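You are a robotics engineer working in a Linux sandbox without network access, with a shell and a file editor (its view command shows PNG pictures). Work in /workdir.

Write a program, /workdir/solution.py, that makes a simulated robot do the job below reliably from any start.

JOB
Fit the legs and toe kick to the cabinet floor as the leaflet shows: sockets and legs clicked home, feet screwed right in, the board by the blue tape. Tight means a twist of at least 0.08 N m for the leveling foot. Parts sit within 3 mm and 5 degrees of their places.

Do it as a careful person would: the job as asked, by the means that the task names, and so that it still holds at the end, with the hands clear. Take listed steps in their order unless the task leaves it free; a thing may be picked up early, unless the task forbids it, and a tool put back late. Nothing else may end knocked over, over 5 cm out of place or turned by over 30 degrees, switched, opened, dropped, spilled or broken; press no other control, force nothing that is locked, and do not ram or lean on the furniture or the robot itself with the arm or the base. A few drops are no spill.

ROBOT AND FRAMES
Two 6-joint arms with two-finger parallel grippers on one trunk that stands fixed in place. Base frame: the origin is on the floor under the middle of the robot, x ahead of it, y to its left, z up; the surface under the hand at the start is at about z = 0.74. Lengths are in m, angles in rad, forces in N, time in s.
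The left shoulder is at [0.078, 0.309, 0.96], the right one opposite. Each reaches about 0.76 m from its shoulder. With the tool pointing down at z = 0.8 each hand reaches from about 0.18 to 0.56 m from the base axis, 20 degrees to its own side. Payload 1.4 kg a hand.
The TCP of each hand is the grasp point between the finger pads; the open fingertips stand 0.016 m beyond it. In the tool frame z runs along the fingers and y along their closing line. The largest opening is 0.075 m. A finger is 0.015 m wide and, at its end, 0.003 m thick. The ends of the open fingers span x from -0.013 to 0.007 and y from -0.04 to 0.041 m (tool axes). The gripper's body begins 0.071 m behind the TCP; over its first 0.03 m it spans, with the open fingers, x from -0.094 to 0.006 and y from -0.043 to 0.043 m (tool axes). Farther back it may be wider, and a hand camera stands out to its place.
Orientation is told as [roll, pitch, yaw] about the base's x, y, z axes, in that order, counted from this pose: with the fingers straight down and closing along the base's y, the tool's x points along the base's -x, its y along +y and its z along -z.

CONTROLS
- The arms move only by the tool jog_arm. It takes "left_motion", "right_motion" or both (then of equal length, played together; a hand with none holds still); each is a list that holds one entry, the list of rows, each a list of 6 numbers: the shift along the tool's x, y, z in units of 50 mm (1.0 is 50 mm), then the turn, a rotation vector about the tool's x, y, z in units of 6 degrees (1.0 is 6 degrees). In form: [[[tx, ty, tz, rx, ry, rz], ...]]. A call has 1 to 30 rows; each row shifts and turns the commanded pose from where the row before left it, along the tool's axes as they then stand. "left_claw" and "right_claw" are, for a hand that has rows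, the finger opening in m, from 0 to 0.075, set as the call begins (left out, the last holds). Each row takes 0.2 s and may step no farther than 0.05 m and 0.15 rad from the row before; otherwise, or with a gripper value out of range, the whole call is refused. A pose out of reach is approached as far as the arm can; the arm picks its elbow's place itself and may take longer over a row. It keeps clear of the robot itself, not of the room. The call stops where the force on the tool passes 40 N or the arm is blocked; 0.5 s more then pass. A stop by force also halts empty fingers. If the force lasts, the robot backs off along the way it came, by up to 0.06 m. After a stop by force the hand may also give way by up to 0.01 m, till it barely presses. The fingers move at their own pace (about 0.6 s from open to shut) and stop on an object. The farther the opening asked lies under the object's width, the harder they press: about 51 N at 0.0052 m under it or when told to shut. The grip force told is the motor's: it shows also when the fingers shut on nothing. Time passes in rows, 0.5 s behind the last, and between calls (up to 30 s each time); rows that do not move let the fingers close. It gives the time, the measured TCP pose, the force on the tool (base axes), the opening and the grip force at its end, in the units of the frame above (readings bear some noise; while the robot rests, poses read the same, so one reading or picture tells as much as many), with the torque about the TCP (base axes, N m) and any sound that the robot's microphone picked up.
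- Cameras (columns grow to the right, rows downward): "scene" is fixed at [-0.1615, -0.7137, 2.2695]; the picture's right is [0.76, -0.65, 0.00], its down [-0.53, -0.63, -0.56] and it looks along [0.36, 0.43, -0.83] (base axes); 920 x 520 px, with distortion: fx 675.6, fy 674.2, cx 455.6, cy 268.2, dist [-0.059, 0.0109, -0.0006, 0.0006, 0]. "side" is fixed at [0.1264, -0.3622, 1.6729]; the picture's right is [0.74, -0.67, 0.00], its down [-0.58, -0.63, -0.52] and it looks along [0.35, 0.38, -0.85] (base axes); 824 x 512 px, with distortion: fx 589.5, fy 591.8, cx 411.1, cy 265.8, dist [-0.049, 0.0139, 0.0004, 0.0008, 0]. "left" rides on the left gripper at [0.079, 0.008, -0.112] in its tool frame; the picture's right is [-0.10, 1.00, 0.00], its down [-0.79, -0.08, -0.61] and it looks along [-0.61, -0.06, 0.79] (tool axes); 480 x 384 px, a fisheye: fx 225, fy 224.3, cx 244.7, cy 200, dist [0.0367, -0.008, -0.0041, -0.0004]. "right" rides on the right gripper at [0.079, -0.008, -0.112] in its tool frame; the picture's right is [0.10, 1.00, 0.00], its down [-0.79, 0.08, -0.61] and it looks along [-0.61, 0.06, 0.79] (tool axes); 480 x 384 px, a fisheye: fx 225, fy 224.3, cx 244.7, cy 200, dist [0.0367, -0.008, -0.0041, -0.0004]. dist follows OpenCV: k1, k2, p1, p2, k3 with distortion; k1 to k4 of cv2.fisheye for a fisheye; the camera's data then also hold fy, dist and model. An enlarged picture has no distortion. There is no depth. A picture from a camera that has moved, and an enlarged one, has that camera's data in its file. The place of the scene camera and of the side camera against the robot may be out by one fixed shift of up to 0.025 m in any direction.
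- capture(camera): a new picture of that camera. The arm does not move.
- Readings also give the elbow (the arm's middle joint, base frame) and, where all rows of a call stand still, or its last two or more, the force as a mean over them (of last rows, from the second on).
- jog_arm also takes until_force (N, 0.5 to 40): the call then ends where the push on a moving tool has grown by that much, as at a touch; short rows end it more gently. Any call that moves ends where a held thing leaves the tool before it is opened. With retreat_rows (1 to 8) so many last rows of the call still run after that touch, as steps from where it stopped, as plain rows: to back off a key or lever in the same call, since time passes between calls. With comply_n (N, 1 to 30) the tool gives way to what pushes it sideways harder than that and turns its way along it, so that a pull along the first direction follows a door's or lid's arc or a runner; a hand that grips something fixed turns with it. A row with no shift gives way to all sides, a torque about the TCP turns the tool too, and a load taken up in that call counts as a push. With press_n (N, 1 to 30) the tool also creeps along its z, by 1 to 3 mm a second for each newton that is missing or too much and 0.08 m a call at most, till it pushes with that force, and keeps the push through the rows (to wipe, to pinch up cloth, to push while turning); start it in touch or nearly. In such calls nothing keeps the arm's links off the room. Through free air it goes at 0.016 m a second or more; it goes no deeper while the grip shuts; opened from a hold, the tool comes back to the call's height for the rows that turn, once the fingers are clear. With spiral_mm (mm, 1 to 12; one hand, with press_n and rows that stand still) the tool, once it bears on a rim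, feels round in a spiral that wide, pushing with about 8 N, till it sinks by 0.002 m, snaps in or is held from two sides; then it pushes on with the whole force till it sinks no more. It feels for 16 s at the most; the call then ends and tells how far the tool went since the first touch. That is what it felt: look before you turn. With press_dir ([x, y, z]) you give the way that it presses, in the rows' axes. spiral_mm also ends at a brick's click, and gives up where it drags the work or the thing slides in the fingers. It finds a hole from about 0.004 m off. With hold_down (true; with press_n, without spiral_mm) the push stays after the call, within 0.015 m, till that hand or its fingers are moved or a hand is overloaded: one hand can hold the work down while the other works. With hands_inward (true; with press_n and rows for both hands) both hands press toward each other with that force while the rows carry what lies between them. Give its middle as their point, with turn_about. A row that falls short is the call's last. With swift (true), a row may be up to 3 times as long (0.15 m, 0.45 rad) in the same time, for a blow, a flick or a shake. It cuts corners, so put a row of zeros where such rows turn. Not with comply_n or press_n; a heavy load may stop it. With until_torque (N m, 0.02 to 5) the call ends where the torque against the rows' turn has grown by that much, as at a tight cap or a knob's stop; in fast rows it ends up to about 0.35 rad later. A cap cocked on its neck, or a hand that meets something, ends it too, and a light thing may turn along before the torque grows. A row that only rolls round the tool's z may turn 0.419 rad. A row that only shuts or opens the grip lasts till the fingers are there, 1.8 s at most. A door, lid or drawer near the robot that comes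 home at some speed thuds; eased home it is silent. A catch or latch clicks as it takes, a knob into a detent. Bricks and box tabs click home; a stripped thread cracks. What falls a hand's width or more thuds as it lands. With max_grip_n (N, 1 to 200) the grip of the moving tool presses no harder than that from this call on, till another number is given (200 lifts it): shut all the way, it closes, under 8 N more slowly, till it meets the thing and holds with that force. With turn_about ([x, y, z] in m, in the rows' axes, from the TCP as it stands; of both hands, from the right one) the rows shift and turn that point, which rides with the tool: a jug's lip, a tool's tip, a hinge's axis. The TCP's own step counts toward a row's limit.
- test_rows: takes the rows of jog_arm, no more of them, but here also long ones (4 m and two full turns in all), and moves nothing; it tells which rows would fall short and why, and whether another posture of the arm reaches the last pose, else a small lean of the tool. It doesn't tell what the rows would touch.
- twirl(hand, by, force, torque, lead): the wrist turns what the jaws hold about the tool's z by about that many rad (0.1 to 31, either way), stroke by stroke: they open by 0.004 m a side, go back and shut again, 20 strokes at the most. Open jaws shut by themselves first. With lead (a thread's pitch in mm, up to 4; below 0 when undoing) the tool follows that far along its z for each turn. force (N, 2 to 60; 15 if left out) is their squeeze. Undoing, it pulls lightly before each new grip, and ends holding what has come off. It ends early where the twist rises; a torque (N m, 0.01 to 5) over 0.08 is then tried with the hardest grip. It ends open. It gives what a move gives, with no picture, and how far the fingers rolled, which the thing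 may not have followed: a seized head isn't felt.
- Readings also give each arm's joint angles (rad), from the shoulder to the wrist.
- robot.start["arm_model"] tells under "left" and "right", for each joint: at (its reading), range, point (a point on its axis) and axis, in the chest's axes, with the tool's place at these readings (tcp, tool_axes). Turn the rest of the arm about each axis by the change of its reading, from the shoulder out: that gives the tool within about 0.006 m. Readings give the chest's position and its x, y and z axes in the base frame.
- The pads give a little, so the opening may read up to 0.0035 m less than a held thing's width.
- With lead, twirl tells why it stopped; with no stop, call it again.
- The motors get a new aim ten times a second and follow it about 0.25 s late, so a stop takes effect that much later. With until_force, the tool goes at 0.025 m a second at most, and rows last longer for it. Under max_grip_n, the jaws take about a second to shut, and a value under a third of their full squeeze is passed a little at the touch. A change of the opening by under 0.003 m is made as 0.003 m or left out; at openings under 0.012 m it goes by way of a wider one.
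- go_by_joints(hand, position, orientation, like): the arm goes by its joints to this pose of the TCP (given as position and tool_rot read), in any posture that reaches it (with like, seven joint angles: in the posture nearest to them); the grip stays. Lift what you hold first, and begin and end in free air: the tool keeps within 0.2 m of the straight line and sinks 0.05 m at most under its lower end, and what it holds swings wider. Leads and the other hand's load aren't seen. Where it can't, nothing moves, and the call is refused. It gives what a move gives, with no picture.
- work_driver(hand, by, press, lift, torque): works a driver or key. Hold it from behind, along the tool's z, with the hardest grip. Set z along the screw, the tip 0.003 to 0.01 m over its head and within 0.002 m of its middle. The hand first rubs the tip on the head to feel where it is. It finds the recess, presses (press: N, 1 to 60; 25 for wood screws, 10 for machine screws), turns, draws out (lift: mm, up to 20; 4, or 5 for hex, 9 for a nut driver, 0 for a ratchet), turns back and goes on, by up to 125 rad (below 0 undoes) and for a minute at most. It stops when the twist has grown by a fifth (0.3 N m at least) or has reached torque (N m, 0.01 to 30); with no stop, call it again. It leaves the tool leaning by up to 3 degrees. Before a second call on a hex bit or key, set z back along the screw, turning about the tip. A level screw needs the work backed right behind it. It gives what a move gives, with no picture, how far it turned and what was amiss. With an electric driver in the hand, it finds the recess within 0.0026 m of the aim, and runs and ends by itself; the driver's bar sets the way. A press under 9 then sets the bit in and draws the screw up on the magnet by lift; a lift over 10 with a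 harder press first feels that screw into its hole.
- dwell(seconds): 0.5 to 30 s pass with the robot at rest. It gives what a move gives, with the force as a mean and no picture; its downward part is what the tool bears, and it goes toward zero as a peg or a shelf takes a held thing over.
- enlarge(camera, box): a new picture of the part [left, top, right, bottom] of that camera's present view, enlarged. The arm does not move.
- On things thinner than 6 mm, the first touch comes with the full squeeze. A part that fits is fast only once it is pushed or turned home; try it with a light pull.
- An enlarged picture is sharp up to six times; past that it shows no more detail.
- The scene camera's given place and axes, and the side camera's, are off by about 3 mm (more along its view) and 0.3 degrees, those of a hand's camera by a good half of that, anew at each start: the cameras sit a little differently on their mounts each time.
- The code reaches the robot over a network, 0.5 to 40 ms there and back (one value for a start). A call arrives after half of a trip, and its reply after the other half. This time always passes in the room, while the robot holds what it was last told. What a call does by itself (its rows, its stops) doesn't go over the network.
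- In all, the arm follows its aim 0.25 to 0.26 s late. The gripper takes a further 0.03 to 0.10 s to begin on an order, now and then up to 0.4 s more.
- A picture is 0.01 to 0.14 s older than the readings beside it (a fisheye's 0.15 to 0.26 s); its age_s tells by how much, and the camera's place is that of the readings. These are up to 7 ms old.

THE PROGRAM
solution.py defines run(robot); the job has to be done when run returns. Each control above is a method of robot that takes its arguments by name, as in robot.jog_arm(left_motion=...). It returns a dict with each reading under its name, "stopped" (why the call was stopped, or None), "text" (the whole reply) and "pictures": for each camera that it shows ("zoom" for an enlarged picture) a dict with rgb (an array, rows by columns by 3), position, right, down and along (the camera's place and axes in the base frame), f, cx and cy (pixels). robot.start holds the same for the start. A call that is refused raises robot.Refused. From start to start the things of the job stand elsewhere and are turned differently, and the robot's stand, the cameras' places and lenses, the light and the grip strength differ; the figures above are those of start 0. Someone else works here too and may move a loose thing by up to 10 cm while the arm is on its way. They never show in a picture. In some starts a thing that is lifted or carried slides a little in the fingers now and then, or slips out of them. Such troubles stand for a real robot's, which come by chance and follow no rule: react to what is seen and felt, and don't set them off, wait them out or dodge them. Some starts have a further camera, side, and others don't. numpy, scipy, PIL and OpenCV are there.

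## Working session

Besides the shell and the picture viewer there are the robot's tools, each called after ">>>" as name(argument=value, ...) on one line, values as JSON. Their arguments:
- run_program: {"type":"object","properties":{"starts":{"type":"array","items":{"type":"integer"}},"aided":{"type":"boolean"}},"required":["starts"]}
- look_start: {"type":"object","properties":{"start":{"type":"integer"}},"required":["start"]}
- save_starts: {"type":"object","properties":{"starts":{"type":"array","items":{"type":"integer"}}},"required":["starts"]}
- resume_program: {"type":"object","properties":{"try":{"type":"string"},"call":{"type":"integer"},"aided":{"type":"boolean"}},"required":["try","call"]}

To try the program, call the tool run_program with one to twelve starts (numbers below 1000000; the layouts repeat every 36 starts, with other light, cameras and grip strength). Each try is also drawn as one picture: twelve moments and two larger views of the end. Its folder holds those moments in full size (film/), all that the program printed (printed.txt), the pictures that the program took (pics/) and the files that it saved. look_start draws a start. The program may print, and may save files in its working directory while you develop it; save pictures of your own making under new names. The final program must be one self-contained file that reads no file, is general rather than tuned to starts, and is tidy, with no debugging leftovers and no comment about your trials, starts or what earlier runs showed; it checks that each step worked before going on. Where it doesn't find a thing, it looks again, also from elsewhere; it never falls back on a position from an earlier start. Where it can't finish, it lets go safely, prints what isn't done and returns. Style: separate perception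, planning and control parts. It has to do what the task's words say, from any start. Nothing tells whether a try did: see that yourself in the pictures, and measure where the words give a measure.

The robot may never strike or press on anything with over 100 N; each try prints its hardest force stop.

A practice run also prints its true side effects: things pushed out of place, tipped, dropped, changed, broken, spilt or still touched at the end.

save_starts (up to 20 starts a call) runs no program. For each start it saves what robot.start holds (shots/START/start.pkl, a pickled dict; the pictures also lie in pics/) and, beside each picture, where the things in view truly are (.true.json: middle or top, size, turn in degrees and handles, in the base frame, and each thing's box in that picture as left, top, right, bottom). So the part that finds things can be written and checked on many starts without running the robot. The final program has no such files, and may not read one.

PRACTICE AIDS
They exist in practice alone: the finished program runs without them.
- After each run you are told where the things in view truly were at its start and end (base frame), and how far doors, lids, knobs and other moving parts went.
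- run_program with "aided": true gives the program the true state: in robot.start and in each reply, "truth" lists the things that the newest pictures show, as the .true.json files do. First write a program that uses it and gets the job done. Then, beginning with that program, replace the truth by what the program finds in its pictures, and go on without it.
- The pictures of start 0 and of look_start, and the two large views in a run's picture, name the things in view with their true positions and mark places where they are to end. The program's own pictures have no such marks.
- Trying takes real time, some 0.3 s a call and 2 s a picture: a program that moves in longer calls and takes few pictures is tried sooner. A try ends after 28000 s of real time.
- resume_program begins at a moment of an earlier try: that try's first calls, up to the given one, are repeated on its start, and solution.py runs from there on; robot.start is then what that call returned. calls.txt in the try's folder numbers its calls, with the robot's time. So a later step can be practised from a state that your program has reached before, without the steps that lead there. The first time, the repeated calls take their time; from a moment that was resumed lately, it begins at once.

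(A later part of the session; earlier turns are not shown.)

>>> run_program(starts=[228,229,230,231,232,233,234,235,236,237,238,239])

```text
start 228: the program ran to its end; ended at 2240 s after 1419 calls; force stops 0; side effects: none; picture: runs/065_start228/film.png
truly, at the start (base frame, m): cabinet floor middle [0.435, 0.168, 0.749], turned -90.0 degrees; toe kick clip middle [0.355, -0.206, 0.755], turned 59.0 degrees; toe kick clip middle [0.53, -0.302, 0.755], turned 66.0 degrees; toe kick board middle [0.618, 0.17, 0.784], turned -90.0 degrees; leg socket middle [0.323, 0.438, 0.763], turned -90.0 degrees; cabinet leg middle [0.33, 0.524, 0.756], turned -71.0 degrees; leveling foot middle [0.322, -0.098, 0.759], turned -90.0 degrees; leg socket middle [0.408, 0.438, 0.763], turned -90.0 degrees; cabinet leg middle [0.414, 0.522, 0.756], turned 101.0 degrees; leveling foot middle [0.615, -0.089, 0.759], turned -168.0 degrees; leg socket middle [0.493, 0.438, 0.763], turned -90.0 degrees; cabinet leg middle [0.586, 0.533, 0.756], turned -100.0 degrees; leveling foot middle [0.485, -0.144, 0.759], turned 99.0 degrees; leg socket middle [0.578, 0.438, 0.763], turned -90.0 degrees; cabinet leg middle [0.498, 0.529, 0.756], turned 28.0 degrees; leveling foot middle [0.589, -0.199, 0.759], turned 125.0 degrees
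truly, at the end (base frame, m): cabinet floor middle [0.429, 0.167, 0.749], turned -90.0 degrees; toe kick clip middle [0.52, 0.013, 0.778], turned -90.0 degrees; toe kick clip middle [0.517, 0.323, 0.778], turned -90.0 degrees; toe kick board middle [0.545, 0.168, 0.811], turned -90.0 degrees; leg socket middle [0.505, 0.323, 0.767], turned -102.0 degrees; cabinet leg middle [0.508, 0.013, 0.803], turned 107.0 degrees; leveling foot middle [0.505, 0.323, 0.838], turned -82.0 degrees; leg socket middle [0.352, 0.011, 0.767], turned 31.0 degrees; cabinet leg middle [0.352, 0.011, 0.803], turned -22.0 degrees; leveling foot middle [0.349, 0.321, 0.838], turned 86.0 degrees; leg socket middle [0.508, 0.013, 0.767], turned -138.0 degrees; cabinet leg middle [0.505, 0.323, 0.803], turned -148.0 degrees; leveling foot middle [0.352, 0.011, 0.838], turned -93.0 degrees; leg socket middle [0.349, 0.321, 0.767], turned 61.0 degrees; cabinet leg middle [0.349, 0.321, 0.803], turned 37.0 degrees; leveling foot middle [0.508, 0.013, 0.838], turned 143.0 degrees
Setback: the leg is not where the hand can take it.
Setback: the foot would not go into its place.
Done: the sockets, clips, legs, feet and the board are fitted.
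t 2240 n 1419 fitted 15

start 229: the program ran to its end; ended at 1924 s after 1222 calls; force stops 0; side effects: none; picture: runs/065_start229/film.png
truly, at the start (base frame, m): cabinet floor middle [0.367, 0.072, 0.749], turned -89.0 degrees; toe kick clip middle [0.614, -0.268, 0.755], turned -20.0 degrees; toe kick clip middle [0.446, -0.309, 0.755], turned -91.0 degrees; toe kick board middle [0.568, 0.07, 0.784], turned -90.0 degrees; leg socket middle [0.273, 0.338, 0.763], turned -90.0 degrees; cabinet leg middle [0.287, 0.433, 0.756], turned 174.0 degrees; leveling foot middle [0.272, -0.198, 0.759], turned -90.0 degrees; leg socket middle [0.358, 0.338, 0.763], turned -90.0 degrees; cabinet leg middle [0.383, 0.423, 0.756], turned -118.0 degrees; leveling foot middle [0.357, -0.198, 0.759], turned -90.0 degrees; leg socket middle [0.443, 0.338, 0.763], turned -90.0 degrees; cabinet leg middle [0.582, 0.442, 0.756], turned 79.0 degrees; leveling foot middle [0.442, -0.198, 0.759], turned -90.0 degrees; leg socket middle [0.528, 0.338, 0.763], turned -90.0 degrees; cabinet leg middle [0.507, 0.424, 0.756], turned -102.0 degrees; leveling foot middle [0.295, -0.335, 0.759], turned -62.0 degrees
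truly, at the end (base frame, m): cabinet floor middle [0.366, 0.073, 0.749], turned -89.0 degrees; toe kick clip middle [0.455, 0.229, 0.778], turned -89.0 degrees; toe kick clip middle [0.458, -0.081, 0.778], turned -89.0 degrees; toe kick board middle [0.483, 0.074, 0.811], turned -89.0 degrees; leg socket middle [0.29, -0.083, 0.767], turned 16.0 degrees; cabinet leg middle [0.29, -0.083, 0.803], turned -177.0 degrees; leveling foot middle [0.287, 0.228, 0.838], turned 123.0 degrees; leg socket middle [0.446, -0.081, 0.767], turned -140.0 degrees; cabinet leg middle [0.443, 0.229, 0.803], turned 82.0 degrees; leveling foot middle [0.443, 0.229, 0.838], turned -80.0 degrees; leg socket middle [0.443, 0.229, 0.766], turned -107.0 degrees; cabinet leg middle [0.287, 0.228, 0.803], turned 87.0 degrees; leveling foot middle [0.29, -0.083, 0.838], turned 109.0 degrees; leg socket middle [0.287, 0.227, 0.767], turned 113.0 degrees; cabinet leg middle [0.446, -0.081, 0.803], turned 97.0 degrees; leveling foot middle [0.446, -0.081, 0.838], turned -22.0 degrees
Done: the sockets, clips, legs, feet and the board are fitted.
t 1924 n 1222 fitted 15

start 230: the program ran to its end; ended at 2056 s after 1316 calls; force stops 0; side effects: none; picture: runs/065_start230/film.png
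truly, at the start (base frame, m): cabinet floor middle [0.375, 0.202, 0.749], turned -92.0 degrees; toe kick clip middle [0.289, -0.18, 0.755], turned -90.0 degrees; toe kick clip middle [0.478, -0.149, 0.755], turned -116.0 degrees; toe kick board middle [0.568, 0.22, 0.784], turned -90.0 degrees; leg socket middle [0.272, 0.488, 0.763], turned -90.0 degrees; cabinet leg middle [0.322, 0.587, 0.756], turned 129.0 degrees; leveling foot middle [0.296, -0.084, 0.759], turned 114.0 degrees; leg socket middle [0.358, 0.488, 0.763], turned -90.0 degrees; cabinet leg middle [0.402, 0.628, 0.756], turned -91.0 degrees; leveling foot middle [0.582, -0.145, 0.759], turned 142.0 degrees; leg socket middle [0.443, 0.488, 0.763], turned -90.0 degrees; cabinet leg middle [0.471, 0.547, 0.756], turned 175.0 degrees; leveling foot middle [0.439, -0.252, 0.759], turned 5.0 degrees; leg socket middle [0.528, 0.488, 0.763], turned -90.0 degrees; cabinet leg middle [0.641, 0.529, 0.78], turned -105.0 degrees; leveling foot middle [0.608, -0.049, 0.759], turned -64.0 degrees
truly, at the end (base frame, m): cabinet floor middle [0.368, 0.203, 0.749], turned -90.0 degrees; toe kick clip middle [0.457, 0.047, 0.778], turned -90.0 degrees; toe kick clip middle [0.459, 0.358, 0.778], turned -90.0 degrees; toe kick board middle [0.485, 0.204, 0.811], turned -90.0 degrees; leg socket middle [0.289, 0.049, 0.767], turned 24.0 degrees; cabinet leg middle [0.447, 0.358, 0.803], turned 157.0 degrees; leveling foot middle [0.445, 0.048, 0.838], turned 176.0 degrees; leg socket middle [0.447, 0.358, 0.767], turned -96.0 degrees; cabinet leg middle [0.289, 0.049, 0.803], turned -137.0 degrees; leveling foot middle [0.289, 0.049, 0.838], turned -3.0 degrees; leg socket middle [0.445, 0.048, 0.767],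 turned 158.0 degrees; cabinet leg middle [0.291, 0.359, 0.803], turned -81.0 degrees; leveling foot middle [0.447, 0.358, 0.838], turned 70.0 degrees; leg socket middle [0.291, 0.359, 0.767], turned -35.0 degrees; cabinet leg middle [0.445, 0.048, 0.803], turned -155.0 degrees; leveling foot middle [0.291, 0.359, 0.838], turned 157.0 degrees
Setback: the board stands off its place.
Done: the sockets, clips, legs, feet and the board are fitted.
t 2056 n 1316 fitted 15

start 231: the program ran to its end; ended at 2404 s after 1531 calls; force stops 0; side effects: none; picture: runs/065_start231/film.png
truly, at the start (base frame, m): cabinet floor middle [0.496, 0.189, 0.749], turned -91.0 degrees; toe kick clip middle [0.454, -0.182, 0.755], turned 163.0 degrees; toe kick clip middle [0.458, -0.296, 0.755], turned -93.0 degrees; toe kick board middle [0.668, 0.17, 0.784], turned -90.0 degrees; leg socket middle [0.373, 0.438, 0.763], turned -90.0 degrees; cabinet leg middle [0.369, 0.509, 0.756], turned 4.0 degrees; leveling foot middle [0.364, -0.132, 0.759], turned 102.0 degrees; leg socket middle [0.458, 0.438, 0.763], turned -90.0 degrees; cabinet leg middle [0.497, 0.501, 0.78], turned -112.0 degrees; leveling foot middle [0.457, -0.098, 0.759], turned -90.0 degrees; leg socket middle [0.543, 0.438, 0.763], turned -90.0 degrees; cabinet leg middle [0.648, 0.503, 0.756], turned 170.0 degrees; leveling foot middle [0.571, -0.172, 0.759], turned 90.0 degrees; leg socket middle [0.628, 0.438, 0.763], turned -90.0 degrees; cabinet leg middle [0.566, 0.515, 0.756], turned -76.0 degrees; leveling foot middle [0.646, -0.242, 0.759], turned -113.0 degrees
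truly, at the end (base frame, m): cabinet floor middle [0.461, 0.188, 0.749], turned -92.0 degrees; toe kick clip middle [0.556, 0.341, 0.778], turned -91.0 degrees; toe kick clip middle [0.546, 0.031, 0.778], turned -89.0 degrees; toe kick board middle [0.578, 0.182, 0.811], turned -92.0 degrees; leg socket middle [0.534, 0.031, 0.767], turned -140.0 degrees; cabinet leg middle [0.543, 0.341, 0.803], turned -139.0 degrees; leveling foot middle [0.543, 0.341, 0.838], turned -161.0 degrees; leg socket middle [0.543, 0.341, 0.767], turned -116.0 degrees; cabinet leg middle [0.534, 0.031, 0.803], turned -171.0 degrees; leveling foot middle [0.534, 0.031, 0.838], turned -87.0 degrees; leg socket middle [0.378, 0.035, 0.767], turned -85.0 degrees; cabinet leg middle [0.378, 0.035, 0.803], turned -134.0 degrees; leveling foot middle [0.378, 0.035, 0.838], turned -78.0 degrees; leg socket middle [0.387, 0.345, 0.767], turned 76.0 degrees; cabinet leg middle [0.387, 0.345, 0.803], turned -99.0 degrees; leveling foot middle [0.387, 0.345, 0.838], turned 146.0 degrees
Setback: a leg is not where it was.
Setback: a leg is not where it was.
Setback: the hand has strayed from the foot.
Done: the sockets, clips, legs, feet and the board are fitted.
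t 2404 n 1531 fitted 15

start 232: the program ran to its end; ended at 1996 s after 1276 calls; force stops 0; side effects: none; picture: runs/065_start232/film.png
truly, at the start (base frame, m): cabinet floor middle [0.371, 0.066, 0.749], turned -87.0 degrees; toe kick clip middle [0.368, -0.287, 0.755], turned -67.0 degrees; toe kick clip middle [0.576, -0.303, 0.755], turned 48.0 degrees; toe kick board middle [0.568, 0.07, 0.784], turned -90.0 degrees; leg socket middle [0.273, 0.338, 0.763], turned -90.0 degrees; cabinet leg middle [0.297, 0.398, 0.756], turned -180.0 degrees; leveling foot middle [0.272, -0.198, 0.759], turned -90.0 degrees; leg socket middle [0.358, 0.338, 0.763], turned -90.0 degrees; cabinet leg middle [0.338, 0.454, 0.756], turned 11.0 degrees; leveling foot middle [0.46, -0.279, 0.759], turned -115.0 degrees; leg socket middle [0.443, 0.338, 0.763], turned -90.0 degrees; cabinet leg middle [0.414, 0.42, 0.756], turned -139.0 degrees; leveling foot middle [0.442, -0.198, 0.759], turned -90.0 degrees; leg socket middle [0.528, 0.338, 0.763], turned -90.0 degrees; cabinet leg middle [0.541, 0.435, 0.756], turned 87.0 degrees; leveling foot middle [0.526, -0.405, 0.759], turned 75.0 degrees
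truly, at the end (base frame, m): cabinet floor middle [0.37, 0.067, 0.749], turned -87.0 degrees; toe kick clip middle [0.468, -0.083, 0.778], turned -89.0 degrees; toe kick clip middle [0.452, 0.226, 0.778], turned -88.0 degrees; toe kick board middle [0.486, 0.072, 0.811], turned -87.0 degrees; leg socket middle [0.3, -0.091, 0.767], turned -1.0 degrees; cabinet leg middle [0.284, 0.218, 0.803], turned 91.0 degrees; leveling foot middle [0.44, 0.226, 0.838], turned -29.0 degrees; leg socket middle [0.455, -0.084, 0.767], turned -149.0 degrees; cabinet leg middle [0.44, 0.226, 0.803], turned -165.0 degrees; leveling foot middle [0.3, -0.092, 0.839], turned 84.0 degrees; leg socket middle [0.44, 0.226, 0.767], turned -104.0 degrees; cabinet leg middle [0.455, -0.084, 0.803], turned -140.0 degrees; leveling foot middle [0.455, -0.084, 0.838], turned -86.0 degrees; leg socket middle [0.284, 0.218, 0.767], turned 49.0 degrees; cabinet leg middle [0.3, -0.092, 0.803], turned -172.0 degrees; leveling foot middle [0.284, 0.218, 0.838], turned -43.0 degrees
Setback: the leg is not where the hand can take it.
Setback: a leg lies otherwise than it seemed.
Done: the sockets, clips, legs, feet and the board are fitted.
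t 1996 n 1276 fitted 15

start 233: the program ran to its end; ended at 4612 s after 2551 calls; force stops 1, the hardest at 52 N; side effects: none; picture: runs/065_start233/film.png
truly, at the start (base frame, m): cabinet floor middle [0.223, 0.473, 0.749], turned -43.0 degrees; toe kick clip middle [0.444, 0.18, 0.755], turned 179.0 degrees; toe kick clip middle [0.526, 0.253, 0.755], turned 176.0 degrees; toe kick board middle [0.352, 0.593, 0.784], turned -45.0 degrees; leg socket middle [-0.09, 0.557, 0.762], turned 44.0 degrees; cabinet leg middle [-0.107, 0.65, 0.756], turned -121.0 degrees; leveling foot middle [0.333, 0.194, 0.759], turned -45.0 degrees; leg socket middle [0.014, 0.633, 0.763], turned -45.0 degrees; cabinet leg middle [-0.023, 0.707, 0.756], turned -23.0 degrees; leveling foot middle [0.64, 0.212, 0.759], turned -119.0 degrees; leg socket middle [0.074, 0.693, 0.763], turned -45.0 degrees; cabinet leg middle [0.011, 0.772, 0.756], turned -94.0 degrees; leveling foot middle [0.415, 0.084, 0.759], turned -137.0 degrees; leg socket middle [0.134, 0.753, 0.763], turned -45.0 degrees; cabinet leg middle [0.101, 0.845, 0.756], turned -79.0 degrees; leveling foot middle [0.647, 0.456, 0.759], turned -67.0 degrees
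truly, at the end (base frame, m): cabinet floor middle [0.211, 0.454, 0.749], turned -49.0 degrees; toe kick clip middle [0.382, 0.397, 0.779], turned -52.0 degrees; toe kick clip middle [0.178, 0.631, 0.779], turned -49.0 degrees; toe kick board middle [0.303, 0.532, 0.81], turned -49.0 degrees; leg socket middle [0.254, 0.286, 0.767], turned 59.0 degrees; cabinet leg middle [0.373, 0.39, 0.804], turned -145.0 degrees; leveling foot middle [0.374, 0.391, 0.839], turned -74.0 degrees; leg socket middle [0.168, 0.623, 0.767], turned -49.0 degrees; cabinet leg middle [0.254, 0.286, 0.803], turned 68.0 degrees; leveling foot middle [0.05, 0.52, 0.838], turned 124.0 degrees; leg socket middle [0.372, 0.389, 0.767], turned -83.0 degrees; cabinet leg middle [0.168, 0.623, 0.803], turned 160.0 degrees; leveling foot middle [0.169, 0.623, 0.838], turned -28.0 degrees; leg socket middle [0.05, 0.52, 0.767], turned 75.0 degrees; cabinet leg middle [0.05, 0.52, 0.803], turned -12.0 degrees; leveling foot middle [0.254, 0.286, 0.838], turned 43.0 degrees
Setback: the board leans in its clips.
Setback: the board leans in its clips.
Setback: the left arm did not get through (stopped in row 19 (left hand): the force on the tool passed its limit at 52 N (the readings are from after the stop); the commanded pose is now the measured one).
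Setback: the board leans in its clips.
Setback: the board leans in its clips.
Setback: the board leans in its clips.
Setback: the board leans in its clips.
Setback: the board leans in its clips.
Setback: the board leans in its clips.
Setback: the board leans in its clips.
Not done: the board.
t 4612 n 2551 fitted 14

start 234: the program ran to its end; ended at 2116 s after 1301 calls; force stops 0; side effects: none; picture: runs/065_start234/film.png
truly, at the start (base frame, m): cabinet floor middle [0.493, 0.105, 0.749], turned -89.0 degrees; toe kick clip middle [0.389, -0.309, 0.755], turned -34.0 degrees; toe kick clip middle [0.556, -0.208, 0.755], turned 146.0 degrees; toe kick board middle [0.668, 0.12, 0.784], turned -90.0 degrees; leg socket middle [0.334, 0.383, 0.762], turned 125.0 degrees; cabinet leg middle [0.383, 0.526, 0.756], turned 134.0 degrees; leveling foot middle [0.661, -0.159, 0.759], turned 123.0 degrees; leg socket middle [0.431, 0.434, 0.761], turned -134.0 degrees; cabinet leg middle [0.474, 0.497, 0.756], turned 109.0 degrees; leveling foot middle [0.332, -0.164, 0.759], turned 175.0 degrees; leg socket middle [0.548, 0.436, 0.762], turned -177.0 degrees; cabinet leg middle [0.546, 0.498, 0.756], turned 3.0 degrees; leveling foot middle [0.486, -0.305, 0.759], turned 71.0 degrees; leg socket middle [0.628, 0.388, 0.763], turned -90.0 degrees; cabinet leg middle [0.653, 0.479, 0.756], turned 120.0 degrees; leveling foot middle [0.671, -0.303, 0.759], turned 22.0 degrees
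truly, at the end (base frame, m): cabinet floor middle [0.46, 0.106, 0.749], turned -89.0 degrees; toe kick clip middle [0.552, -0.049, 0.778], turned -90.0 degrees; toe kick clip middle [0.549, 0.261, 0.778], turned -90.0 degrees; toe kick board middle [0.577, 0.106, 0.811], turned -90.0 degrees; leg socket middle [0.537, 0.261, 0.767], turned 173.0 degrees; cabinet leg middle [0.537, 0.261, 0.803], turned -158.0 degrees; leveling foot middle [0.381, 0.26, 0.838], turned -12.0 degrees; leg socket middle [0.54, -0.049, 0.766], turned 107.0 degrees; cabinet leg middle [0.54, -0.049, 0.803], turned 157.0 degrees; leveling foot middle [0.537, 0.261, 0.838], turned 159.0 degrees; leg socket middle [0.384, -0.05, 0.767], turned -67.0 degrees; cabinet leg middle [0.384, -0.05, 0.803], turned -48.0 degrees; leveling foot middle [0.54, -0.049, 0.838], turned 93.0 degrees; leg socket middle [0.381, 0.26, 0.767], turned 74.0 degrees; cabinet leg middle [0.381, 0.26, 0.803], turned 143.0 degrees; leveling foot middle [0.384, -0.05, 0.838], turned -136.0 degrees
Done: the sockets, clips, legs, feet and the board are fitted.
t 2116 n 1301 fitted 15

start 235: the program ran to its end; ended at 3843 s after 2205 calls; force stops 0; side effects: none; picture: runs/065_start235/film.png
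truly, at the start (base frame, m): cabinet floor middle [0.431, 0.075, 0.749], turned -89.0 degrees; toe kick clip middle [0.348, -0.351, 0.755], turned -26.0 degrees; toe kick clip middle [0.591, -0.338, 0.755], turned -88.0 degrees; toe kick board middle [0.646, 0.095, 0.784], turned -90.0 degrees; leg socket middle [0.323, 0.338, 0.763], turned -90.0 degrees; cabinet leg middle [0.328, 0.425, 0.756], turned 115.0 degrees; leveling foot middle [0.322, -0.198, 0.759], turned -90.0 degrees; leg socket middle [0.408, 0.338, 0.763], turned -90.0 degrees; cabinet leg middle [0.413, 0.43, 0.756], turned -121.0 degrees; leveling foot middle [0.614, -0.217, 0.759], turned 128.0 degrees; leg socket middle [0.493, 0.338, 0.763], turned -90.0 degrees; cabinet leg middle [0.513, 0.477, 0.756], turned -105.0 degrees; leveling foot middle [0.492, -0.198, 0.759], turned -90.0 degrees; leg socket middle [0.578, 0.338, 0.763], turned -90.0 degrees; cabinet leg middle [0.622, 0.409, 0.756], turned 136.0 degrees; leveling foot middle [0.44, -0.286, 0.759], turned 23.0 degrees
truly, at the end (base frame, m): cabinet floor middle [0.43, 0.074, 0.749], turned -89.0 degrees; toe kick clip middle [0.523, -0.079, 0.778], turned -89.0 degrees; toe kick clip middle [0.516, 0.231, 0.778], turned -89.0 degrees; toe kick board middle [0.646, 0.095, 0.784], turned -90.0 degrees; leg socket middle [0.355, -0.082, 0.767], turned 103.0 degrees; cabinet leg middle [0.511, -0.079, 0.803], turned 157.0 degrees; leveling foot middle [0.511, -0.079, 0.838], turned -76.0 degrees; leg socket middle [0.511, -0.079, 0.767], turned -146.0 degrees; cabinet leg middle [0.35, 0.228, 0.803], turned -106.0 degrees; leveling foot middle [0.514, 0.056, 0.777], turned -172.0 degrees; leg socket middle [0.506, 0.231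, 0.767], turned -91.0 degrees; cabinet leg middle [0.506, 0.231, 0.803], turned -109.0 degrees; leveling foot middle [0.506, 0.231, 0.838], turned -35.0 degrees; leg socket middle [0.35, 0.228, 0.767], turned 138.0 degrees; cabinet leg middle [0.355, -0.083, 0.803], turned -83.0 degrees; leveling foot middle [0.355, -0.083, 0.838], turned -130.0 degrees
Setback: the right arm did not get through (stopped in row 18 (right hand): the held thing left the tool; the commanded pose is now the measured one).
Setback: no foot is at hand.
Setback: a foot is not where it was.
Setback: no foot is at hand.
Setback: no foot is at hand.
Setback: no foot is at hand.
Setback: no foot is at hand.
Setback: no foot is at hand.
Setback: no foot is at hand.
Setback: no foot is at hand.
Not done: the foot at the left plain hole.
Not done: the board.
t 3843 n 2205 fitted 13

start 236: the program ran to its end; ended at 2056 s after 1327 calls; force stops 0; side effects: none; picture: runs/065_start236/film.png
truly, at the start (base frame, m): cabinet floor middle [0.434, 0.18, 0.749], turned -93.0 degrees; toe kick clip middle [0.334, -0.204, 0.755], turned -76.0 degrees; toe kick clip middle [0.631, -0.22, 0.755], turned 117.0 degrees; toe kick board middle [0.618, 0.17, 0.784], turned -90.0 degrees; leg socket middle [0.275, 0.466, 0.761], turned 17.0 degrees; cabinet leg middle [0.347, 0.575, 0.756], turned -22.0 degrees; leveling foot middle [0.284, -0.116, 0.759], turned -65.0 degrees; leg socket middle [0.408, 0.438, 0.763], turned -90.0 degrees; cabinet leg middle [0.36, 0.503, 0.756], turned -28.0 degrees; leveling foot middle [0.442, -0.172, 0.759], turned -171.0 degrees; leg socket middle [0.493, 0.438, 0.763], turned -90.0 degrees; cabinet leg middle [0.447, 0.544, 0.756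], turned -101.0 degrees; leveling foot middle [0.492, -0.098, 0.759], turned -90.0 degrees; leg socket middle [0.578, 0.438, 0.763], turned -90.0 degrees; cabinet leg middle [0.621, 0.525, 0.756], turned -154.0 degrees; leveling foot middle [0.455, -0.285, 0.759], turned -19.0 degrees
truly, at the end (base frame, m): cabinet floor middle [0.42, 0.181, 0.749], turned -93.0 degrees; toe kick clip middle [0.501, 0.021, 0.778], turned -94.0 degrees; toe kick clip middle [0.519, 0.331, 0.778], turned -93.0 degrees; toe kick board middle [0.537, 0.174, 0.81], turned -93.0 degrees; leg socket middle [0.333, 0.031, 0.767], turned 150.0 degrees; cabinet leg middle [0.489, 0.022, 0.803], turned 104.0 degrees; leveling foot middle [0.489, 0.022, 0.838], turned 37.0 degrees; leg socket middle [0.506, 0.331, 0.767], turned -40.0 degrees; cabinet leg middle [0.351, 0.34, 0.803], turned -8.0 degrees; leveling foot middle [0.333, 0.031, 0.838], turned 23.0 degrees; leg socket middle [0.489, 0.022, 0.766], turned -140.0 degrees; cabinet leg middle [0.333, 0.031, 0.803], turned -143.0 degrees; leveling foot middle [0.507, 0.331, 0.838], turned -50.0 degrees; leg socket middle [0.351, 0.34, 0.767], turned 66.0 degrees; cabinet leg middle [0.506, 0.331, 0.803], turned -96.0 degrees; leveling foot middle [0.351, 0.34, 0.838], turned -134.0 degrees
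Done: the sockets, clips, legs, feet and the board are fitted.
t 2056 n 1327 fitted 15

start 237: the program ran to its end; ended at 2500 s after 1455 calls; force stops 0; side effects: none; picture: runs/065_start237/film.png
truly, at the start (base frame, m): cabinet floor middle [0.474, 0.074, 0.749], turned -94.0 degrees; toe kick clip middle [0.539, -0.381, 0.755], turned 81.0 degrees; toe kick clip middle [0.761, -0.188, 0.755], turned 15.0 degrees; toe kick board middle [0.668, 0.07, 0.784], turned -90.0 degrees; leg socket middle [0.372, 0.391, 0.762], turned 47.0 degrees; cabinet leg middle [0.391, 0.466, 0.756], turned -110.0 degrees; leveling foot middle [0.372, -0.198, 0.759], turned -90.0 degrees; leg socket middle [0.458, 0.338, 0.763], turned -90.0 degrees; cabinet leg middle [0.453, 0.401, 0.78], turned -93.0 degrees; leveling foot middle [0.457, -0.198, 0.759], turned -90.0 degrees; leg socket middle [0.538, 0.379, 0.761], turned 66.0 degrees; cabinet leg middle [0.486, 0.468, 0.756], turned 16.0 degrees; leveling foot middle [0.385, -0.279, 0.759], turned -120.0 degrees; leg socket middle [0.628, 0.338, 0.763], turned -90.0 degrees; cabinet leg middle [0.625, 0.441, 0.756], turned -10.0 degrees; leveling foot middle [0.574, -0.233, 0.759], turned -171.0 degrees
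truly, at the end (base frame, m): cabinet floor middle [0.445, 0.078, 0.749], turned -96.0 degrees; toe kick clip middle [0.519, -0.085, 0.778], turned -95.0 degrees; toe kick clip middle [0.55, 0.224, 0.778], turned -96.0 degrees; toe kick board middle [0.561, 0.068, 0.811], turned -96.0 degrees; leg socket middle [0.538, 0.225, 0.767], turned -10.0 degrees; cabinet leg middle [0.538, 0.225, 0.803], turned 163.0 degrees; leveling foot middle [0.538, 0.225, 0.838], turned -62.0 degrees; leg socket middle [0.352, -0.068, 0.767], turned 72.0 degrees; cabinet leg middle [0.507, -0.083, 0.803], turned -148.0 degrees; leveling foot middle [0.507, -0.083, 0.838], turned -76.0 degrees; leg socket middle [0.507, -0.083, 0.767], turned -21.0 degrees; cabinet leg middle [0.352, -0.068, 0.803], turned -86.0 degrees; leveling foot middle [0.352, -0.068, 0.838], turned 81.0 degrees; leg socket middle [0.382, 0.24, 0.767], turned 64.0 degrees; cabinet leg middle [0.382, 0.24, 0.803], turned -53.0 degrees; leveling foot middle [0.382, 0.24, 0.838], turned -33.0 degrees
Setback: something is in the fingers' way to the leg.
Setback: the leg is not where the hand can take it.
Setback: the left arm fell short of its goal.
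Done: the sockets, clips, legs, feet and the board are fitted.
t 2500 n 1455 fitted 15

start 238: the program ran to its end; ended at 2701 s after 1597 calls; force stops 0; side effects: none; picture: runs/065_start238/film.png
truly, at the start (base frame, m): cabinet floor middle [0.421, 0.059, 0.749], turned -89.0 degrees; toe kick clip middle [0.365, -0.403, 0.755], turned -40.0 degrees; toe kick clip middle [0.487, -0.399, 0.755], turned -107.0 degrees; toe kick board middle [0.618, 0.07, 0.784], turned -90.0 degrees; leg socket middle [0.323, 0.338, 0.763], turned -90.0 degrees; cabinet leg middle [0.306, 0.44, 0.756], turned 122.0 degrees; leveling foot middle [0.322, -0.198, 0.759], turned -90.0 degrees; leg socket middle [0.408, 0.338, 0.763], turned -90.0 degrees; cabinet leg middle [0.371, 0.433, 0.756], turned -96.0 degrees; leveling foot middle [0.598, -0.284, 0.759], turned -106.0 degrees; leg socket middle [0.493, 0.338, 0.763], turned -90.0 degrees; cabinet leg middle [0.475, 0.432, 0.756], turned -173.0 degrees; leveling foot middle [0.316, -0.281, 0.759], turned -154.0 degrees; leg socket middle [0.578, 0.338, 0.763], turned -90.0 degrees; cabinet leg middle [0.712, 0.366, 0.756], turned 127.0 degrees; leveling foot middle [0.429, -0.26, 0.759], turned 53.0 degrees
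truly, at the end (base frame, m): cabinet floor middle [0.421, 0.057, 0.749], turned -88.0 degrees; toe kick clip middle [0.516, -0.095, 0.778], turned -87.0 degrees; toe kick clip middle [0.508, 0.215, 0.778], turned -88.0 degrees; toe kick board middle [0.539, 0.059, 0.81], turned -89.0 degrees; leg socket middle [0.495, 0.214, 0.767], turned -148.0 degrees; cabinet leg middle [0.504, -0.095, 0.803], turned 152.0 degrees; leveling foot middle [0.504, -0.095, 0.838], turned -85.0 degrees; leg socket middle [0.339, 0.21, 0.767], turned 59.0 degrees; cabinet leg middle [0.495, 0.214, 0.803], turned -164.0 degrees; leveling foot middle [0.339, 0.21, 0.838], turned 118.0 degrees; leg socket middle [0.347, -0.1, 0.767], turned 20.0 degrees; cabinet leg middle [0.347, -0.1, 0.803], turned 16.0 degrees; leveling foot middle [0.495, 0.214, 0.838], turned -99.0 degrees; leg socket middle [0.503, -0.095, 0.767], turned -138.0 degrees; cabinet leg middle [0.339, 0.21, 0.803], turned 75.0 degrees; leveling foot middle [0.347, -0.1, 0.838], turned -155.0 degrees
Setback: the board leans in its clips.
Done: the sockets, clips, legs, feet and the board are fitted.
t 2701 n 1597 fitted 15

start 239: the program ran to its end; ended at 2171 s after 1346 calls; force stops 0; side effects: none; picture: runs/065_start239/film.png
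truly, at the start (base frame, m): cabinet floor middle [0.471, 0.154, 0.749], turned -94.0 degrees; toe kick clip middle [0.437, -0.21, 0.755], turned -74.0 degrees; toe kick clip middle [0.681, -0.178, 0.755], turned 115.0 degrees; toe kick board middle [0.693, 0.147, 0.784], turned -90.0 degrees; leg socket middle [0.323, 0.435, 0.761], turned -56.0 degrees; cabinet leg middle [0.333, 0.523, 0.756], turned -25.0 degrees; leveling foot middle [0.341, -0.184, 0.759], turned -39.0 degrees; leg socket middle [0.458, 0.438, 0.763], turned -90.0 degrees; cabinet leg middle [0.46, 0.527, 0.756], turned -167.0 degrees; leveling foot middle [0.532, -0.172, 0.759], turned -103.0 degrees; leg socket middle [0.543, 0.438, 0.763], turned -90.0 degrees; cabinet leg middle [0.57, 0.505, 0.756], turned 130.0 degrees; leveling foot middle [0.502, -0.288, 0.759], turned 97.0 degrees; leg socket middle [0.628, 0.438, 0.763], turned -90.0 degrees; cabinet leg middle [0.758, 0.496, 0.756], turned 148.0 degrees; leveling foot middle [0.657, -0.267, 0.759], turned -19.0 degrees
truly, at the end (base frame, m): cabinet floor middle [0.44, 0.159, 0.749], turned -95.0 degrees; toe kick clip middle [0.516, -0.004, 0.778], turned -96.0 degrees; toe kick clip middle [0.544, 0.305, 0.778], turned -96.0 degrees; toe kick board middle [0.556, 0.149, 0.811], turned -95.0 degrees; leg socket middle [0.349, 0.011, 0.767], turned 91.0 degrees; cabinet leg middle [0.504, -0.002, 0.803], turned 102.0 degrees; leveling foot middle [0.505, -0.002, 0.838], turned -44.0 degrees; leg socket middle [0.531, 0.306, 0.767], turned 171.0 degrees; cabinet leg middle [0.531, 0.306, 0.803], turned -77.0 degrees; leveling foot middle [0.531, 0.306, 0.838], turned -55.0 degrees; leg socket middle [0.504, -0.002, 0.766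], turned -144.0 degrees; cabinet leg middle [0.349, 0.011, 0.803], turned -71.0 degrees; leveling foot middle [0.349, 0.011, 0.838], turned -49.0 degrees; leg socket middle [0.376, 0.32, 0.767], turned 75.0 degrees; cabinet leg middle [0.376, 0.32, 0.803], turned 20.0 degrees; leveling foot middle [0.376, 0.32, 0.838], turned -132.0 degrees
Done: the sockets, clips, legs, feet and the board are fitted.
t 2171 n 1346 fitted 15
```

```bash
cd /workdir; for s in 228 229 230 231 232 234 236 237 238 239; do echo "== $s"; grep -h "gauge_left_board\|square_clips\|regrip\|PRINT" runs/065_start$s/log.txt | cut -c1-130; done; ls runs/065_start231
```

```text
== 228
 302  438.1 PRINT Setback: the leg is not where the hand can take it.
1069 1620.9 PRINT Setback: the foot would not go into its place.
1344 2094.2     gauge_left_board > [1.9 2.8 -0.3][-4.0 0.1 -0.0]
1344 2094.2 regrip_board left
1356 2112.3     gauge_left_board > [-1.9 2.3 -0.6][-4.0 0.0 -0.0]
1356 2112.3 regrip_board left
1368 2130.8     gauge_left_board > [0.3 5.2 -0.2][-7.5 0.0 -0.0]
1379 2153.2     gauge_left_board > [-0.1 2.5 -1.2][-3.9 -0.0 -0.0]
1379 2153.2 square_clips
1413 2227.4     gauge_left_board > [0.1 0.7 -0.4][-0.6 -0.0 -0.0]
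1419 2240.3 PRINT Done: the sockets, clips, legs, feet and the board are fitted.
== 229
1171 1818.6     gauge_left_board > [0.3 5.4 -0.8][-7.6 0.0 -0.0]
1182 1840.4     gauge_left_board > [0.8 2.8 -1.1][-4.0 0.0 -0.0]
1182 1840.4 square_clips
1216 1910.9     gauge_left_board > [0.6 0.9 -0.7][-0.4 -0.0 -0.0]
1222 1923.8 PRINT Done: the sockets, clips, legs, feet and the board are fitted.
== 230
1153 1735.0     gauge_left_board > [0.4 3.3 -0.8][-5.2 0.1 -0.1]
1164 1757.5     gauge_left_board > [-3.3 3.5 -1.3][-4.9 -0.0 -0.0]
1164 1757.5 square_clips
1198 1833.7     gauge_left_board > [-3.0 2.0 -0.9][-2.0 0.0 -0.0]
1198 1833.7 PRINT Setback: the board stands off its place.
1221 1871.5     gauge_left_board > [-3.0 2.0 -0.9][-2.0 0.0 -0.0]
1265 1942.2     gauge_left_board > [1.0 3.8 -1.0][-4.7 0.1 -0.1]
1276 1964.4     gauge_left_board > [-2.5 3.4 -1.3][-4.7 -0.0 -0.0]
1276 1964.4 square_clips
1310 2040.8     gauge_left_board > [-2.1 1.3 -0.7][-0.8 -0.0 -0.0]
1316 2056.2 PRINT Done: the sockets, clips, legs, feet and the board are fitted.
== 231
 392  584.3 PRINT Setback: a leg is not where it was.
 467  701.6 PRINT Setback: a leg is not where it was.
1303 2009.3 PRINT Setback: the hand has strayed from the foot.
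1434 2227.9     gauge_left_board > [4.3 3.3 -0.9][-5.2 0.1 -0.0]
1434 2227.9 regrip_board left
1446 2245.6     gauge_left_board > [3.3 3.2 -0.8][-5.0 0.1 0.0]
1446 2245.6 regrip_board left
1458 2263.1     gauge_left_board > [2.8 3.9 -0.8][-5.3 0.1 -0.0]
1458 2263.1 regrip_board left
1470 2280.4     gauge_left_board > [2.8 3.4 -0.8][-5.2 0.1 -0.0]
1470 2280.4 regrip_board left
1482 2297.9     gauge_left_board > [2.5 3.2 -0.7][-4.8 0.1 -0.0]
1493 2320.8     gauge_left_board > [2.4 4.2 -1.2][-5.4 -0.0 -0.0]
1493 2320.8 square_clips
1525 2391.2     gauge_left_board > [2.2 1.6 -0.4][-0.9 0.0 0.0]
1531 2404.0 PRINT Done: the sockets, clips, legs, feet and the board are fitted.
== 232
 398  577.6 PRINT Setback: the leg is not where the hand can take it.
 407  606.4 PRINT Setback: a leg lies otherwise than it seemed.
1227 1896.0     gauge_left_board > [0.9 5.1 -0.8][-7.2 0.1 -0.0]
1238 1917.9     gauge_left_board > [0.0 4.9 -1.4][-6.5 0.0 0.0]
1238 1917.9 square_clips
1270 1982.2     gauge_left_board > [1.1 1.2 -0.4][-0.3 -0.0 0.1]
1276 1995.5 PRINT Done: the sockets, clips, legs, feet and the board are fitted.
== 234
1238 1987.3     gauge_left_board > [-1.2 3.1 -0.7][-4.9 0.0 -0.1]
1238 1987.3 regrip_board left
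1250 2005.7     gauge_left_board > [-0.3 5.3 -0.2][-7.7 0.0 -0.1]
1261 2028.0     gauge_left_board > [-0.3 3.1 -1.3][-4.6 -0.1 -0.0]
1261 2028.0 square_clips
1295 2102.5     gauge_left_board > [0.1 0.5 -0.3][-0.0 -0.0 -0.1]
1301 2116.0 PRINT Done: the sockets, clips, legs, feet and the board are fitted.
== 236
1275 1947.0     gauge_left_board > [0.5 3.2 -0.2][-5.1 0.0 -0.0]
1286 1967.5     gauge_left_board > [0.3 3.4 -1.3][-5.0 -0.0 -0.0]
1286 1967.5 square_clips
1321 2043.6     gauge_left_board > [0.8 1.5 -0.5][-1.5 0.0 -0.1]
1327 2055.8 PRINT Done: the sockets, clips, legs, feet and the board are fitted.
== 237
 526  946.2 PRINT Setback: something is in the fingers' way to the leg.
 546 1001.3 PRINT Setback: the leg is not where the hand can take it.
 595 1115.1 PRINT Setback: the left arm fell short of its goal.
1391 2369.2     gauge_left_board > [-1.8 5.5 -1.5][-6.9 0.0 -0.0]
1391 2369.2 regrip_board right
1403 2386.3     gauge_left_board > [-0.3 4.0 -1.0][-5.2 0.0 -0.0]
1415 2413.8     gauge_left_board > [-0.8 4.2 -1.3][-5.7 0.0 -0.1]
1415 2413.8 square_clips
1449 2486.2     gauge_left_board > [-0.9 1.1 -0.4][-0.4 0.1 -0.1]
1455 2499.6 PRINT Done: the sockets, clips, legs, feet and the board are fitted.
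== 238
1190 1881.8     gauge_left_board > [0.0 4.8 -0.8][-6.9 0.0 -0.1]
1201 1905.3     gauge_left_board > [-0.1 4.9 -1.4][-6.7 -0.0 -0.1]
1201 1905.3 square_clips
1235 1977.9     gauge_left_board > [-1.1 6.5 -1.4][-9.0 -0.1 -0.0]
1235 1977.9 square_clips
1269 2049.8     gauge_left_board > [-1.2 4.7 -1.5][-6.2 -0.0 -0.0]
1269 2049.8 square_clips
1303 2121.7     gauge_left_board > [-1.3 3.9 -1.1][-4.8 -0.0 -0.1]
1303 2121.7 PRINT Setback: the board leans in its clips.
1326 2156.7     gauge_left_board > [-1.4 3.9 -1.1][-4.8 -0.0 -0.1]
1326 2156.7 square_clips
1360 2229.1     gauge_left_board > [-1.4 2.9 -0.9][-3.1 0.0 -0.1]
1360 2229.1 square_clips
1394 2300.9     gauge_left_board > [-1.2 3.7 -0.8][-4.5 0.1 -0.1]
1394 2300.9 square_clips
1428 2374.3     gauge_left_board > [-1.8 2.1 -0.7][-1.6 0.0 -0.1]
1478 2445.7     gauge_left_board > [1.2 5.1 -0.8][-7.1 0.1 -0.1]
1489 2469.1     gauge_left_board > [1.2 5.2 -1.4][-6.9 -0.0 -0.0]
1489 2469.1 square_clips
1523 2542.3     gauge_left_board > [1.2 3.0 -0.9][-3.2 0.1 -0.1]
1523 2542.3 square_clips
1557 2614.7     gauge_left_board > [1.4 3.1 -0.9][-3.3 0.1 -0.1]
1557 2614.7 square_clips
1591 2687.4     gauge_left_board > [1.0 2.4 -0.7][-1.9 0.1 -0.2]
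1597 2701.1 PRINT Done: the sockets, clips, legs, feet and the board are fitted.
== 239
1283 2046.8     gauge_left_board > [1.3 5.6 -0.8][-8.2 0.1 -0.0]
1283 2046.8 regrip_board left
1295 2062.8     gauge_left_board > [-1.4 3.3 -0.2][-5.3 0.0 -0.1]
1306 2084.5     gauge_left_board > [-1.8 3.5 -1.3][-5.1 -0.0 -0.0]
1306 2084.5 square_clips
1340 2158.7     gauge_left_board > [-0.7 1.0 -0.6][-0.6 0.0 -0.1]
1346 2171.4 PRINT Done: the sockets, clips, legs, feet and the board are fitted.
calls.pkl
calls.txt
film
film.png
log.txt
pics
printed.txt
solution.py
states.pkl
views.pkl
```

```bash
cd /workdir; grep -n "PRINT\|find_missing" runs/065_start235/log.txt | cut -c1-150 | head -12; n=$(grep -n "PRINT" runs/065_start235/log.txt | head -1 | cut -d: -f1); sed -n "$((n-14)),$((n+70))p" runs/065_start235/log.txt | cut -c1-170
```

```text
4:  72  125.1 find_missing
923: 935 1395.3 PRINT Setback: the right arm did not get through (stopped in row 18 (right hand): the held thing left the tool; the commanded pose is 
930: 943 1409.6 find_missing
1545:1100 1727.0 PRINT Setback: no foot is at hand.
1554:1110 1746.5 find_missing
1582:1135 1774.4 PRINT Setback: a foot is not where it was.
1589:1142 1789.9 find_missing
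2178:1288 2075.7 PRINT Setback: no foot is at hand.
2187:1298 2104.2 find_missing
2598:1430 2327.7 PRINT Setback: no foot is at hand.
2607:1440 2354.8 find_missing
3282:1594 2648.1 PRINT Setback: no foot is at hand.
 924 1371.9     foot_height > h 0.8 off[1.5 -1.1]
 924 1371.9     miss > @0 [3.2 3.9 1.8][-0.3 0.3 -0.4]
 925 1374.1 CHECKPOINT foot left plain
 925 1374.1 take right foot@[610.7 -219.5 757.5]/0 c3.8 lean44 al44 final
 927 1380.9       see #410 foot m0.84 d0.84 v1.00 [0.6 1.3 1.5][-0.2 -0.3 0.1]
 929 1383.8       see #411 foot m0.81 d0.81 v1.00 [-0.6 1.9 -0.0][-0.2 -0.3 0.1]
 931 1385.8       see #412 foot m0.83 d0.83 v1.00 [-0.1 0.8 -0.3][-0.1 -0.3 0.1]
 931 1385.8     close_in > [1.0 -0.6 0.9][0.1 0.3 -0.1]
 932 1387.8     grip > w 49.8
 934 1389.9       see #413 foot m0.62 d0.62 v0.72 [0.1 -0.6 0.7][0.1 -0.1 -0.0]
 934 1389.9       see #413 foot m0.72 d0.72 v0.64 [-11.4 5.6 8.7][-3.7 -9.3 2.8]
 934 1389.9    seat 0.0 True [-0.6 -0.5 -0.3][0.0 -0.2 -0.0] 
 934 1389.9 insert right left plain 1.2000
 935 1395.3       ! 18 (right hand): the held thing left the tool; the commanded | None 
 935 1395.3 PRINT Setback: the right arm did not get through (stopped in row 18 (right hand): the held thing left the tool; the commanded pose is now the measured one).
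 935 1395.3 back_off left
 937 1396.7 back_off right
 939 1398.3 check_panel
 943 1409.6       see #414 cabinet floor m0.94 d0.94 v0.72 [2.2 -3.4 -0.0][-0.2 0.0 -0.3]
 943 1409.6     check_panel > [430.5 73.0 758.0]-88.8
 943 1409.6 CHECKPOINT foot left plain
 943 1409.6 find_missing
1027 1495.8       see #484 foot m0.27 d0.20 v1.00 [0.2 4.6 -1.4][-1.2 1.2 2.4]
1027 1495.8       see #484 foot m0.25 d0.15 v1.00 [-11.9 -2.9 -1.8][5.7 2.2 1.5]
1027 1495.8       see #484 foot m0.22 d0.14 v1.00 [-0.6 -2.8 1.3][7.6 0.2 1.1]
1027 1495.8       see #484 foot m0.27 d0.21 v1.00 [-0.1 0.9 -0.5][-2.0 2.5 4.1]
1027 1495.8       see #484 foot m0.18 d0.11 v1.00 [-0.3 -1.2 0.5][-8.2 -1.6 -2.2]
1027 1495.8       see #484 foot m0.57 d0.55 v1.00 [-0.5 -0.4 -0.2][-0.5 0.7 2.0]
1027 1495.8       see #484 foot m0.30 d0.20 v1.00 [0.1 -5.0 3.5][4.4 3.5 -4.4]
1027 1495.8       see #484 foot m0.27 d0.25 v1.00 [0.1 -0.3 0.0][-1.0 3.4 1.5]
1027 1495.8       see #484 foot m0.27 d0.21 v1.00 [0.2 0.9 -0.1][0.0 -1.6 1.9]
1027 1495.8       see #484 foot m0.27 d0.23 v1.00 [0.8 3.2 -1.2][0.0 -1.0 0.6]
1027 1495.8       see #484 foot m0.26 d0.17 v1.00 [0.3 0.7 -0.1][-3.2 0.3 -1.5]
1027 1495.8       see #484 foot m0.14 d0.11 v1.00 [2.7 3.6 -0.1][-3.7 -0.8 -0.2]
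1028 1495.8       see #485 foot m0.29 d0.26 v1.00 [0.1 -0.5 -0.8][0.1 3.1 -0.0]
1028 1495.8       see #485 foot m0.66 d0.62 v1.00 [0.3 -0.3 0.0][0.4 1.2 -1.7]
1028 1495.8       see #485 foot m0.30 d0.26 v1.00 [0.1 0.0 -0.9][0.5 3.5 -1.0]
1028 1495.8       see #485 foot m0.34 d0.24 v1.00 [0.6 -1.1 -0.6][0.1 -1.6 -1.6]
1028 1495.8       see #485 foot m0.33 d0.28 v1.00 [-0.4 -0.5 -0.4][0.8 2.9 -1.7]
1028 1495.8       see #485 foot m0.33 d0.24 v1.00 [0.4 -1.3 -0.4][0.1 -2.2 -1.5]
1028 1495.8       see #485 foot m0.28 d0.23 v1.00 [0.5 -1.0 -0.1][0.2 2.4 -0.3]
1028 1495.8       see #485 foot m0.30 d0.25 v1.00 [0.6 -0.7 -0.8][0.3 2.7 -0.5]
1028 1495.8       see #485 foot m0.31 d0.22 v1.00 [-0.4 -1.0 0.3][0.1 -1.9 -2.2]
1028 1495.8       see #485 foot m0.21 d0.21 v1.00 [1.7 -2.7 -1.6][-0.7 -0.1 -0.2]
1028 1495.8       see #485 foot m0.28 d0.23 v1.00 [0.6 -1.0 -0.9][0.5 2.4 -1.1]
1028 1495.8       see #485 foot m0.29 d0.24 v1.00 [-0.0 -2.4 -0.4][1.4 1.9 -3.3]
1029 1495.8       see #486 foot m0.66 d0.64 v1.00 [2.3 0.1 -1.1][-0.7 7.8 -1.0]
1029 1495.8       see #486 foot m0.66 d0.66 v1.00 [-0.1 0.2 0.1][0.3 0.0 0.6]
1029 1495.8       see #486 foot m0.68 d0.64 v1.00 [5.2 1.9 -3.4][-6.9 14.6 -10.8]
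1029 1495.8       see #486 foot m0.66 d0.64 v1.00 [0.3 0.2 -0.3][0.7 0.0 0.2]
1029 1495.8       see #486 foot m0.69 d0.65 v1.00 [1.9 0.1 -0.9][-0.7 3.4 -1.1]
1029 1495.8       see #486 foot m0.63 d0.59 v1.00 [0.1 -0.7 -0.0][-0.2 -0.1 3.9]
1029 1495.8       see #486 foot m0.32 d0.26 v1.00 [-0.8 -2.8 0.3][-5.7 0.1 0.2]
1029 1495.8       see #486 foot m0.34 d0.26 v1.00 [-1.3 -2.1 0.8][-7.2 4.7 0.5]
1029 1495.8       see #486 foot m0.29 d0.23 v1.00 [-1.1 -0.7 0.4][-2.4 -1.1 -0.7]
1029 1495.8       see #486 foot m0.72 d0.69 v1.00 [2.3 13.8 -2.2][-0.4 -6.1 -0.6]
1029 1495.8       see #486 foot m0.70 d0.66 v1.00 [0.7 0.7 -0.2][-1.3 1.5 -2.1]
1029 1495.8       see #486 foot m0.66 d0.63 v1.00 [-0.6 0.2 -0.2][-1.1 -0.0 0.7]
1030 1495.8       see #487 foot m0.50 d0.48 v1.00 [0.2 -0.2 -0.3][0.1 0.0 0.2]
1030 1495.8       see #487 foot m0.37 d0.37 v1.00 [0.1 0.0 -0.1][-0.1 -1.8 -0.2]
1030 1495.8       see #487 foot m0.45 d0.42 v1.00 [0.8 0.2 -0.4][-0.0 -1.9 -0.1]
1030 1495.8       see #487 foot m0.51 d0.48 v1.00 [1.9 -0.0 -1.2][2.8 4.3 4.6]
1030 1495.8       see #487 foot m0.50 d0.47 v1.00 [1.0 0.9 0.0][1.2 1.1 1.9]
1030 1495.8       see #487 foot m0.51 d0.48 v1.00 [0.8 -0.1 -0.6][-0.8 -1.9 -1.2]
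1030 1495.8       see #487 foot m0.19 d0.11 v1.00 [0.1 0.1 -0.0][2.5 -1.3 -1.3]
1030 1495.8       see #487 foot m0.49 d0.46 v1.00 [1.5 -1.0 -1.8][-1.0 -6.4 -1.7]
1030 1495.8       see #487 foot m0.14 d0.08 v1.00 [-0.2 0.3 0.6][1.8 -0.7 -0.2]
1030 1495.8       see #487 foot m0.20 d0.11 v1.00 [-0.3 -1.3 -0.3][1.6 0.0 -0.7]
1030 1495.8       see #487 foot m0.19 d0.10 v1.00 [0.1 0.1 0.4][0.6 -1.0 -1.9]
1030 1495.8       see #487 foot m0.17 d0.11 v1.00 [-0.0 0.3 -0.2][2.0 -0.4 0.4]
1031 1495.8       see #488 foot m0.00 d0.00 v0.00 [0.0 0.0 0.0][-0.0 -0.0 -0.0]
1031 1495.8       see #488 foot m0.20 d0.20 v0.08 [-1.4 -1.4 -0.5][-2.0 1.2 0.7]
1031 1495.8       see #488 foot m0.00 d0.00 v0.00 [0.0 0.0 0.0][-0.0 -0.0 0.0]
1031 1495.8       see #488 foot m0.00 d0.00 v0.00 [0.0 0.0 0.0][-0.0 -0.0 0.0]
1031 1495.8       see #488 foot m0.05 d0.05 v0.16 [-0.0 -0.0 0.0][-0.0 0.0 0.0]
1031 1495.8       see #488 foot m0.24 d0.22 v0.37 [0.1 -1.3 -1.0][-1.8 -3.2 3.3]
1031 1495.8       see #488 foot m0.32 d0.32 v0.19 [0.3 0.5 0.2][1.7 -1.3 -1.8]
1031 1495.8       see #488 foot m0.25 d0.24 v0.16 [0.4 0.2 -0.2][3.6 -4.4 -2.9]
1031 1495.8       see #488 foot m0.25 d0.25 v0.27 [0.2 -0.3 -0.3][-1.2 -0.2 -0.0]
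1031 1495.8       see #488 foot m0.18 d0.18 v0.21 [1.2 0.7 0.1][0.0 1.2 -0.4]
1031 1495.8       see #488 foot m0.31 d0.26 v0.35 [0.1 -1.0 -0.8][3.1 0.7 -1.1]
1031 1495.8       see #488 foot m0.14 d0.14 v0.22 [-0.5 -2.9 -2.8][2.6 3.2 -2.3]
1032 1495.8       see #489 foot m0.60 d0.56 v1.00 [0.0 0.0 -0.0][-0.0 -0.8 -0.1]
1032 1495.8       see #489 foot m0.60 d0.56 v1.00 [0.4 0.0 -0.3][0.2 2.3 0.3]
1032 1495.8       see #489 foot m0.60 d0.56 v1.00 [1.1 0.0 -0.7][0.2 2.8 0.3]
```

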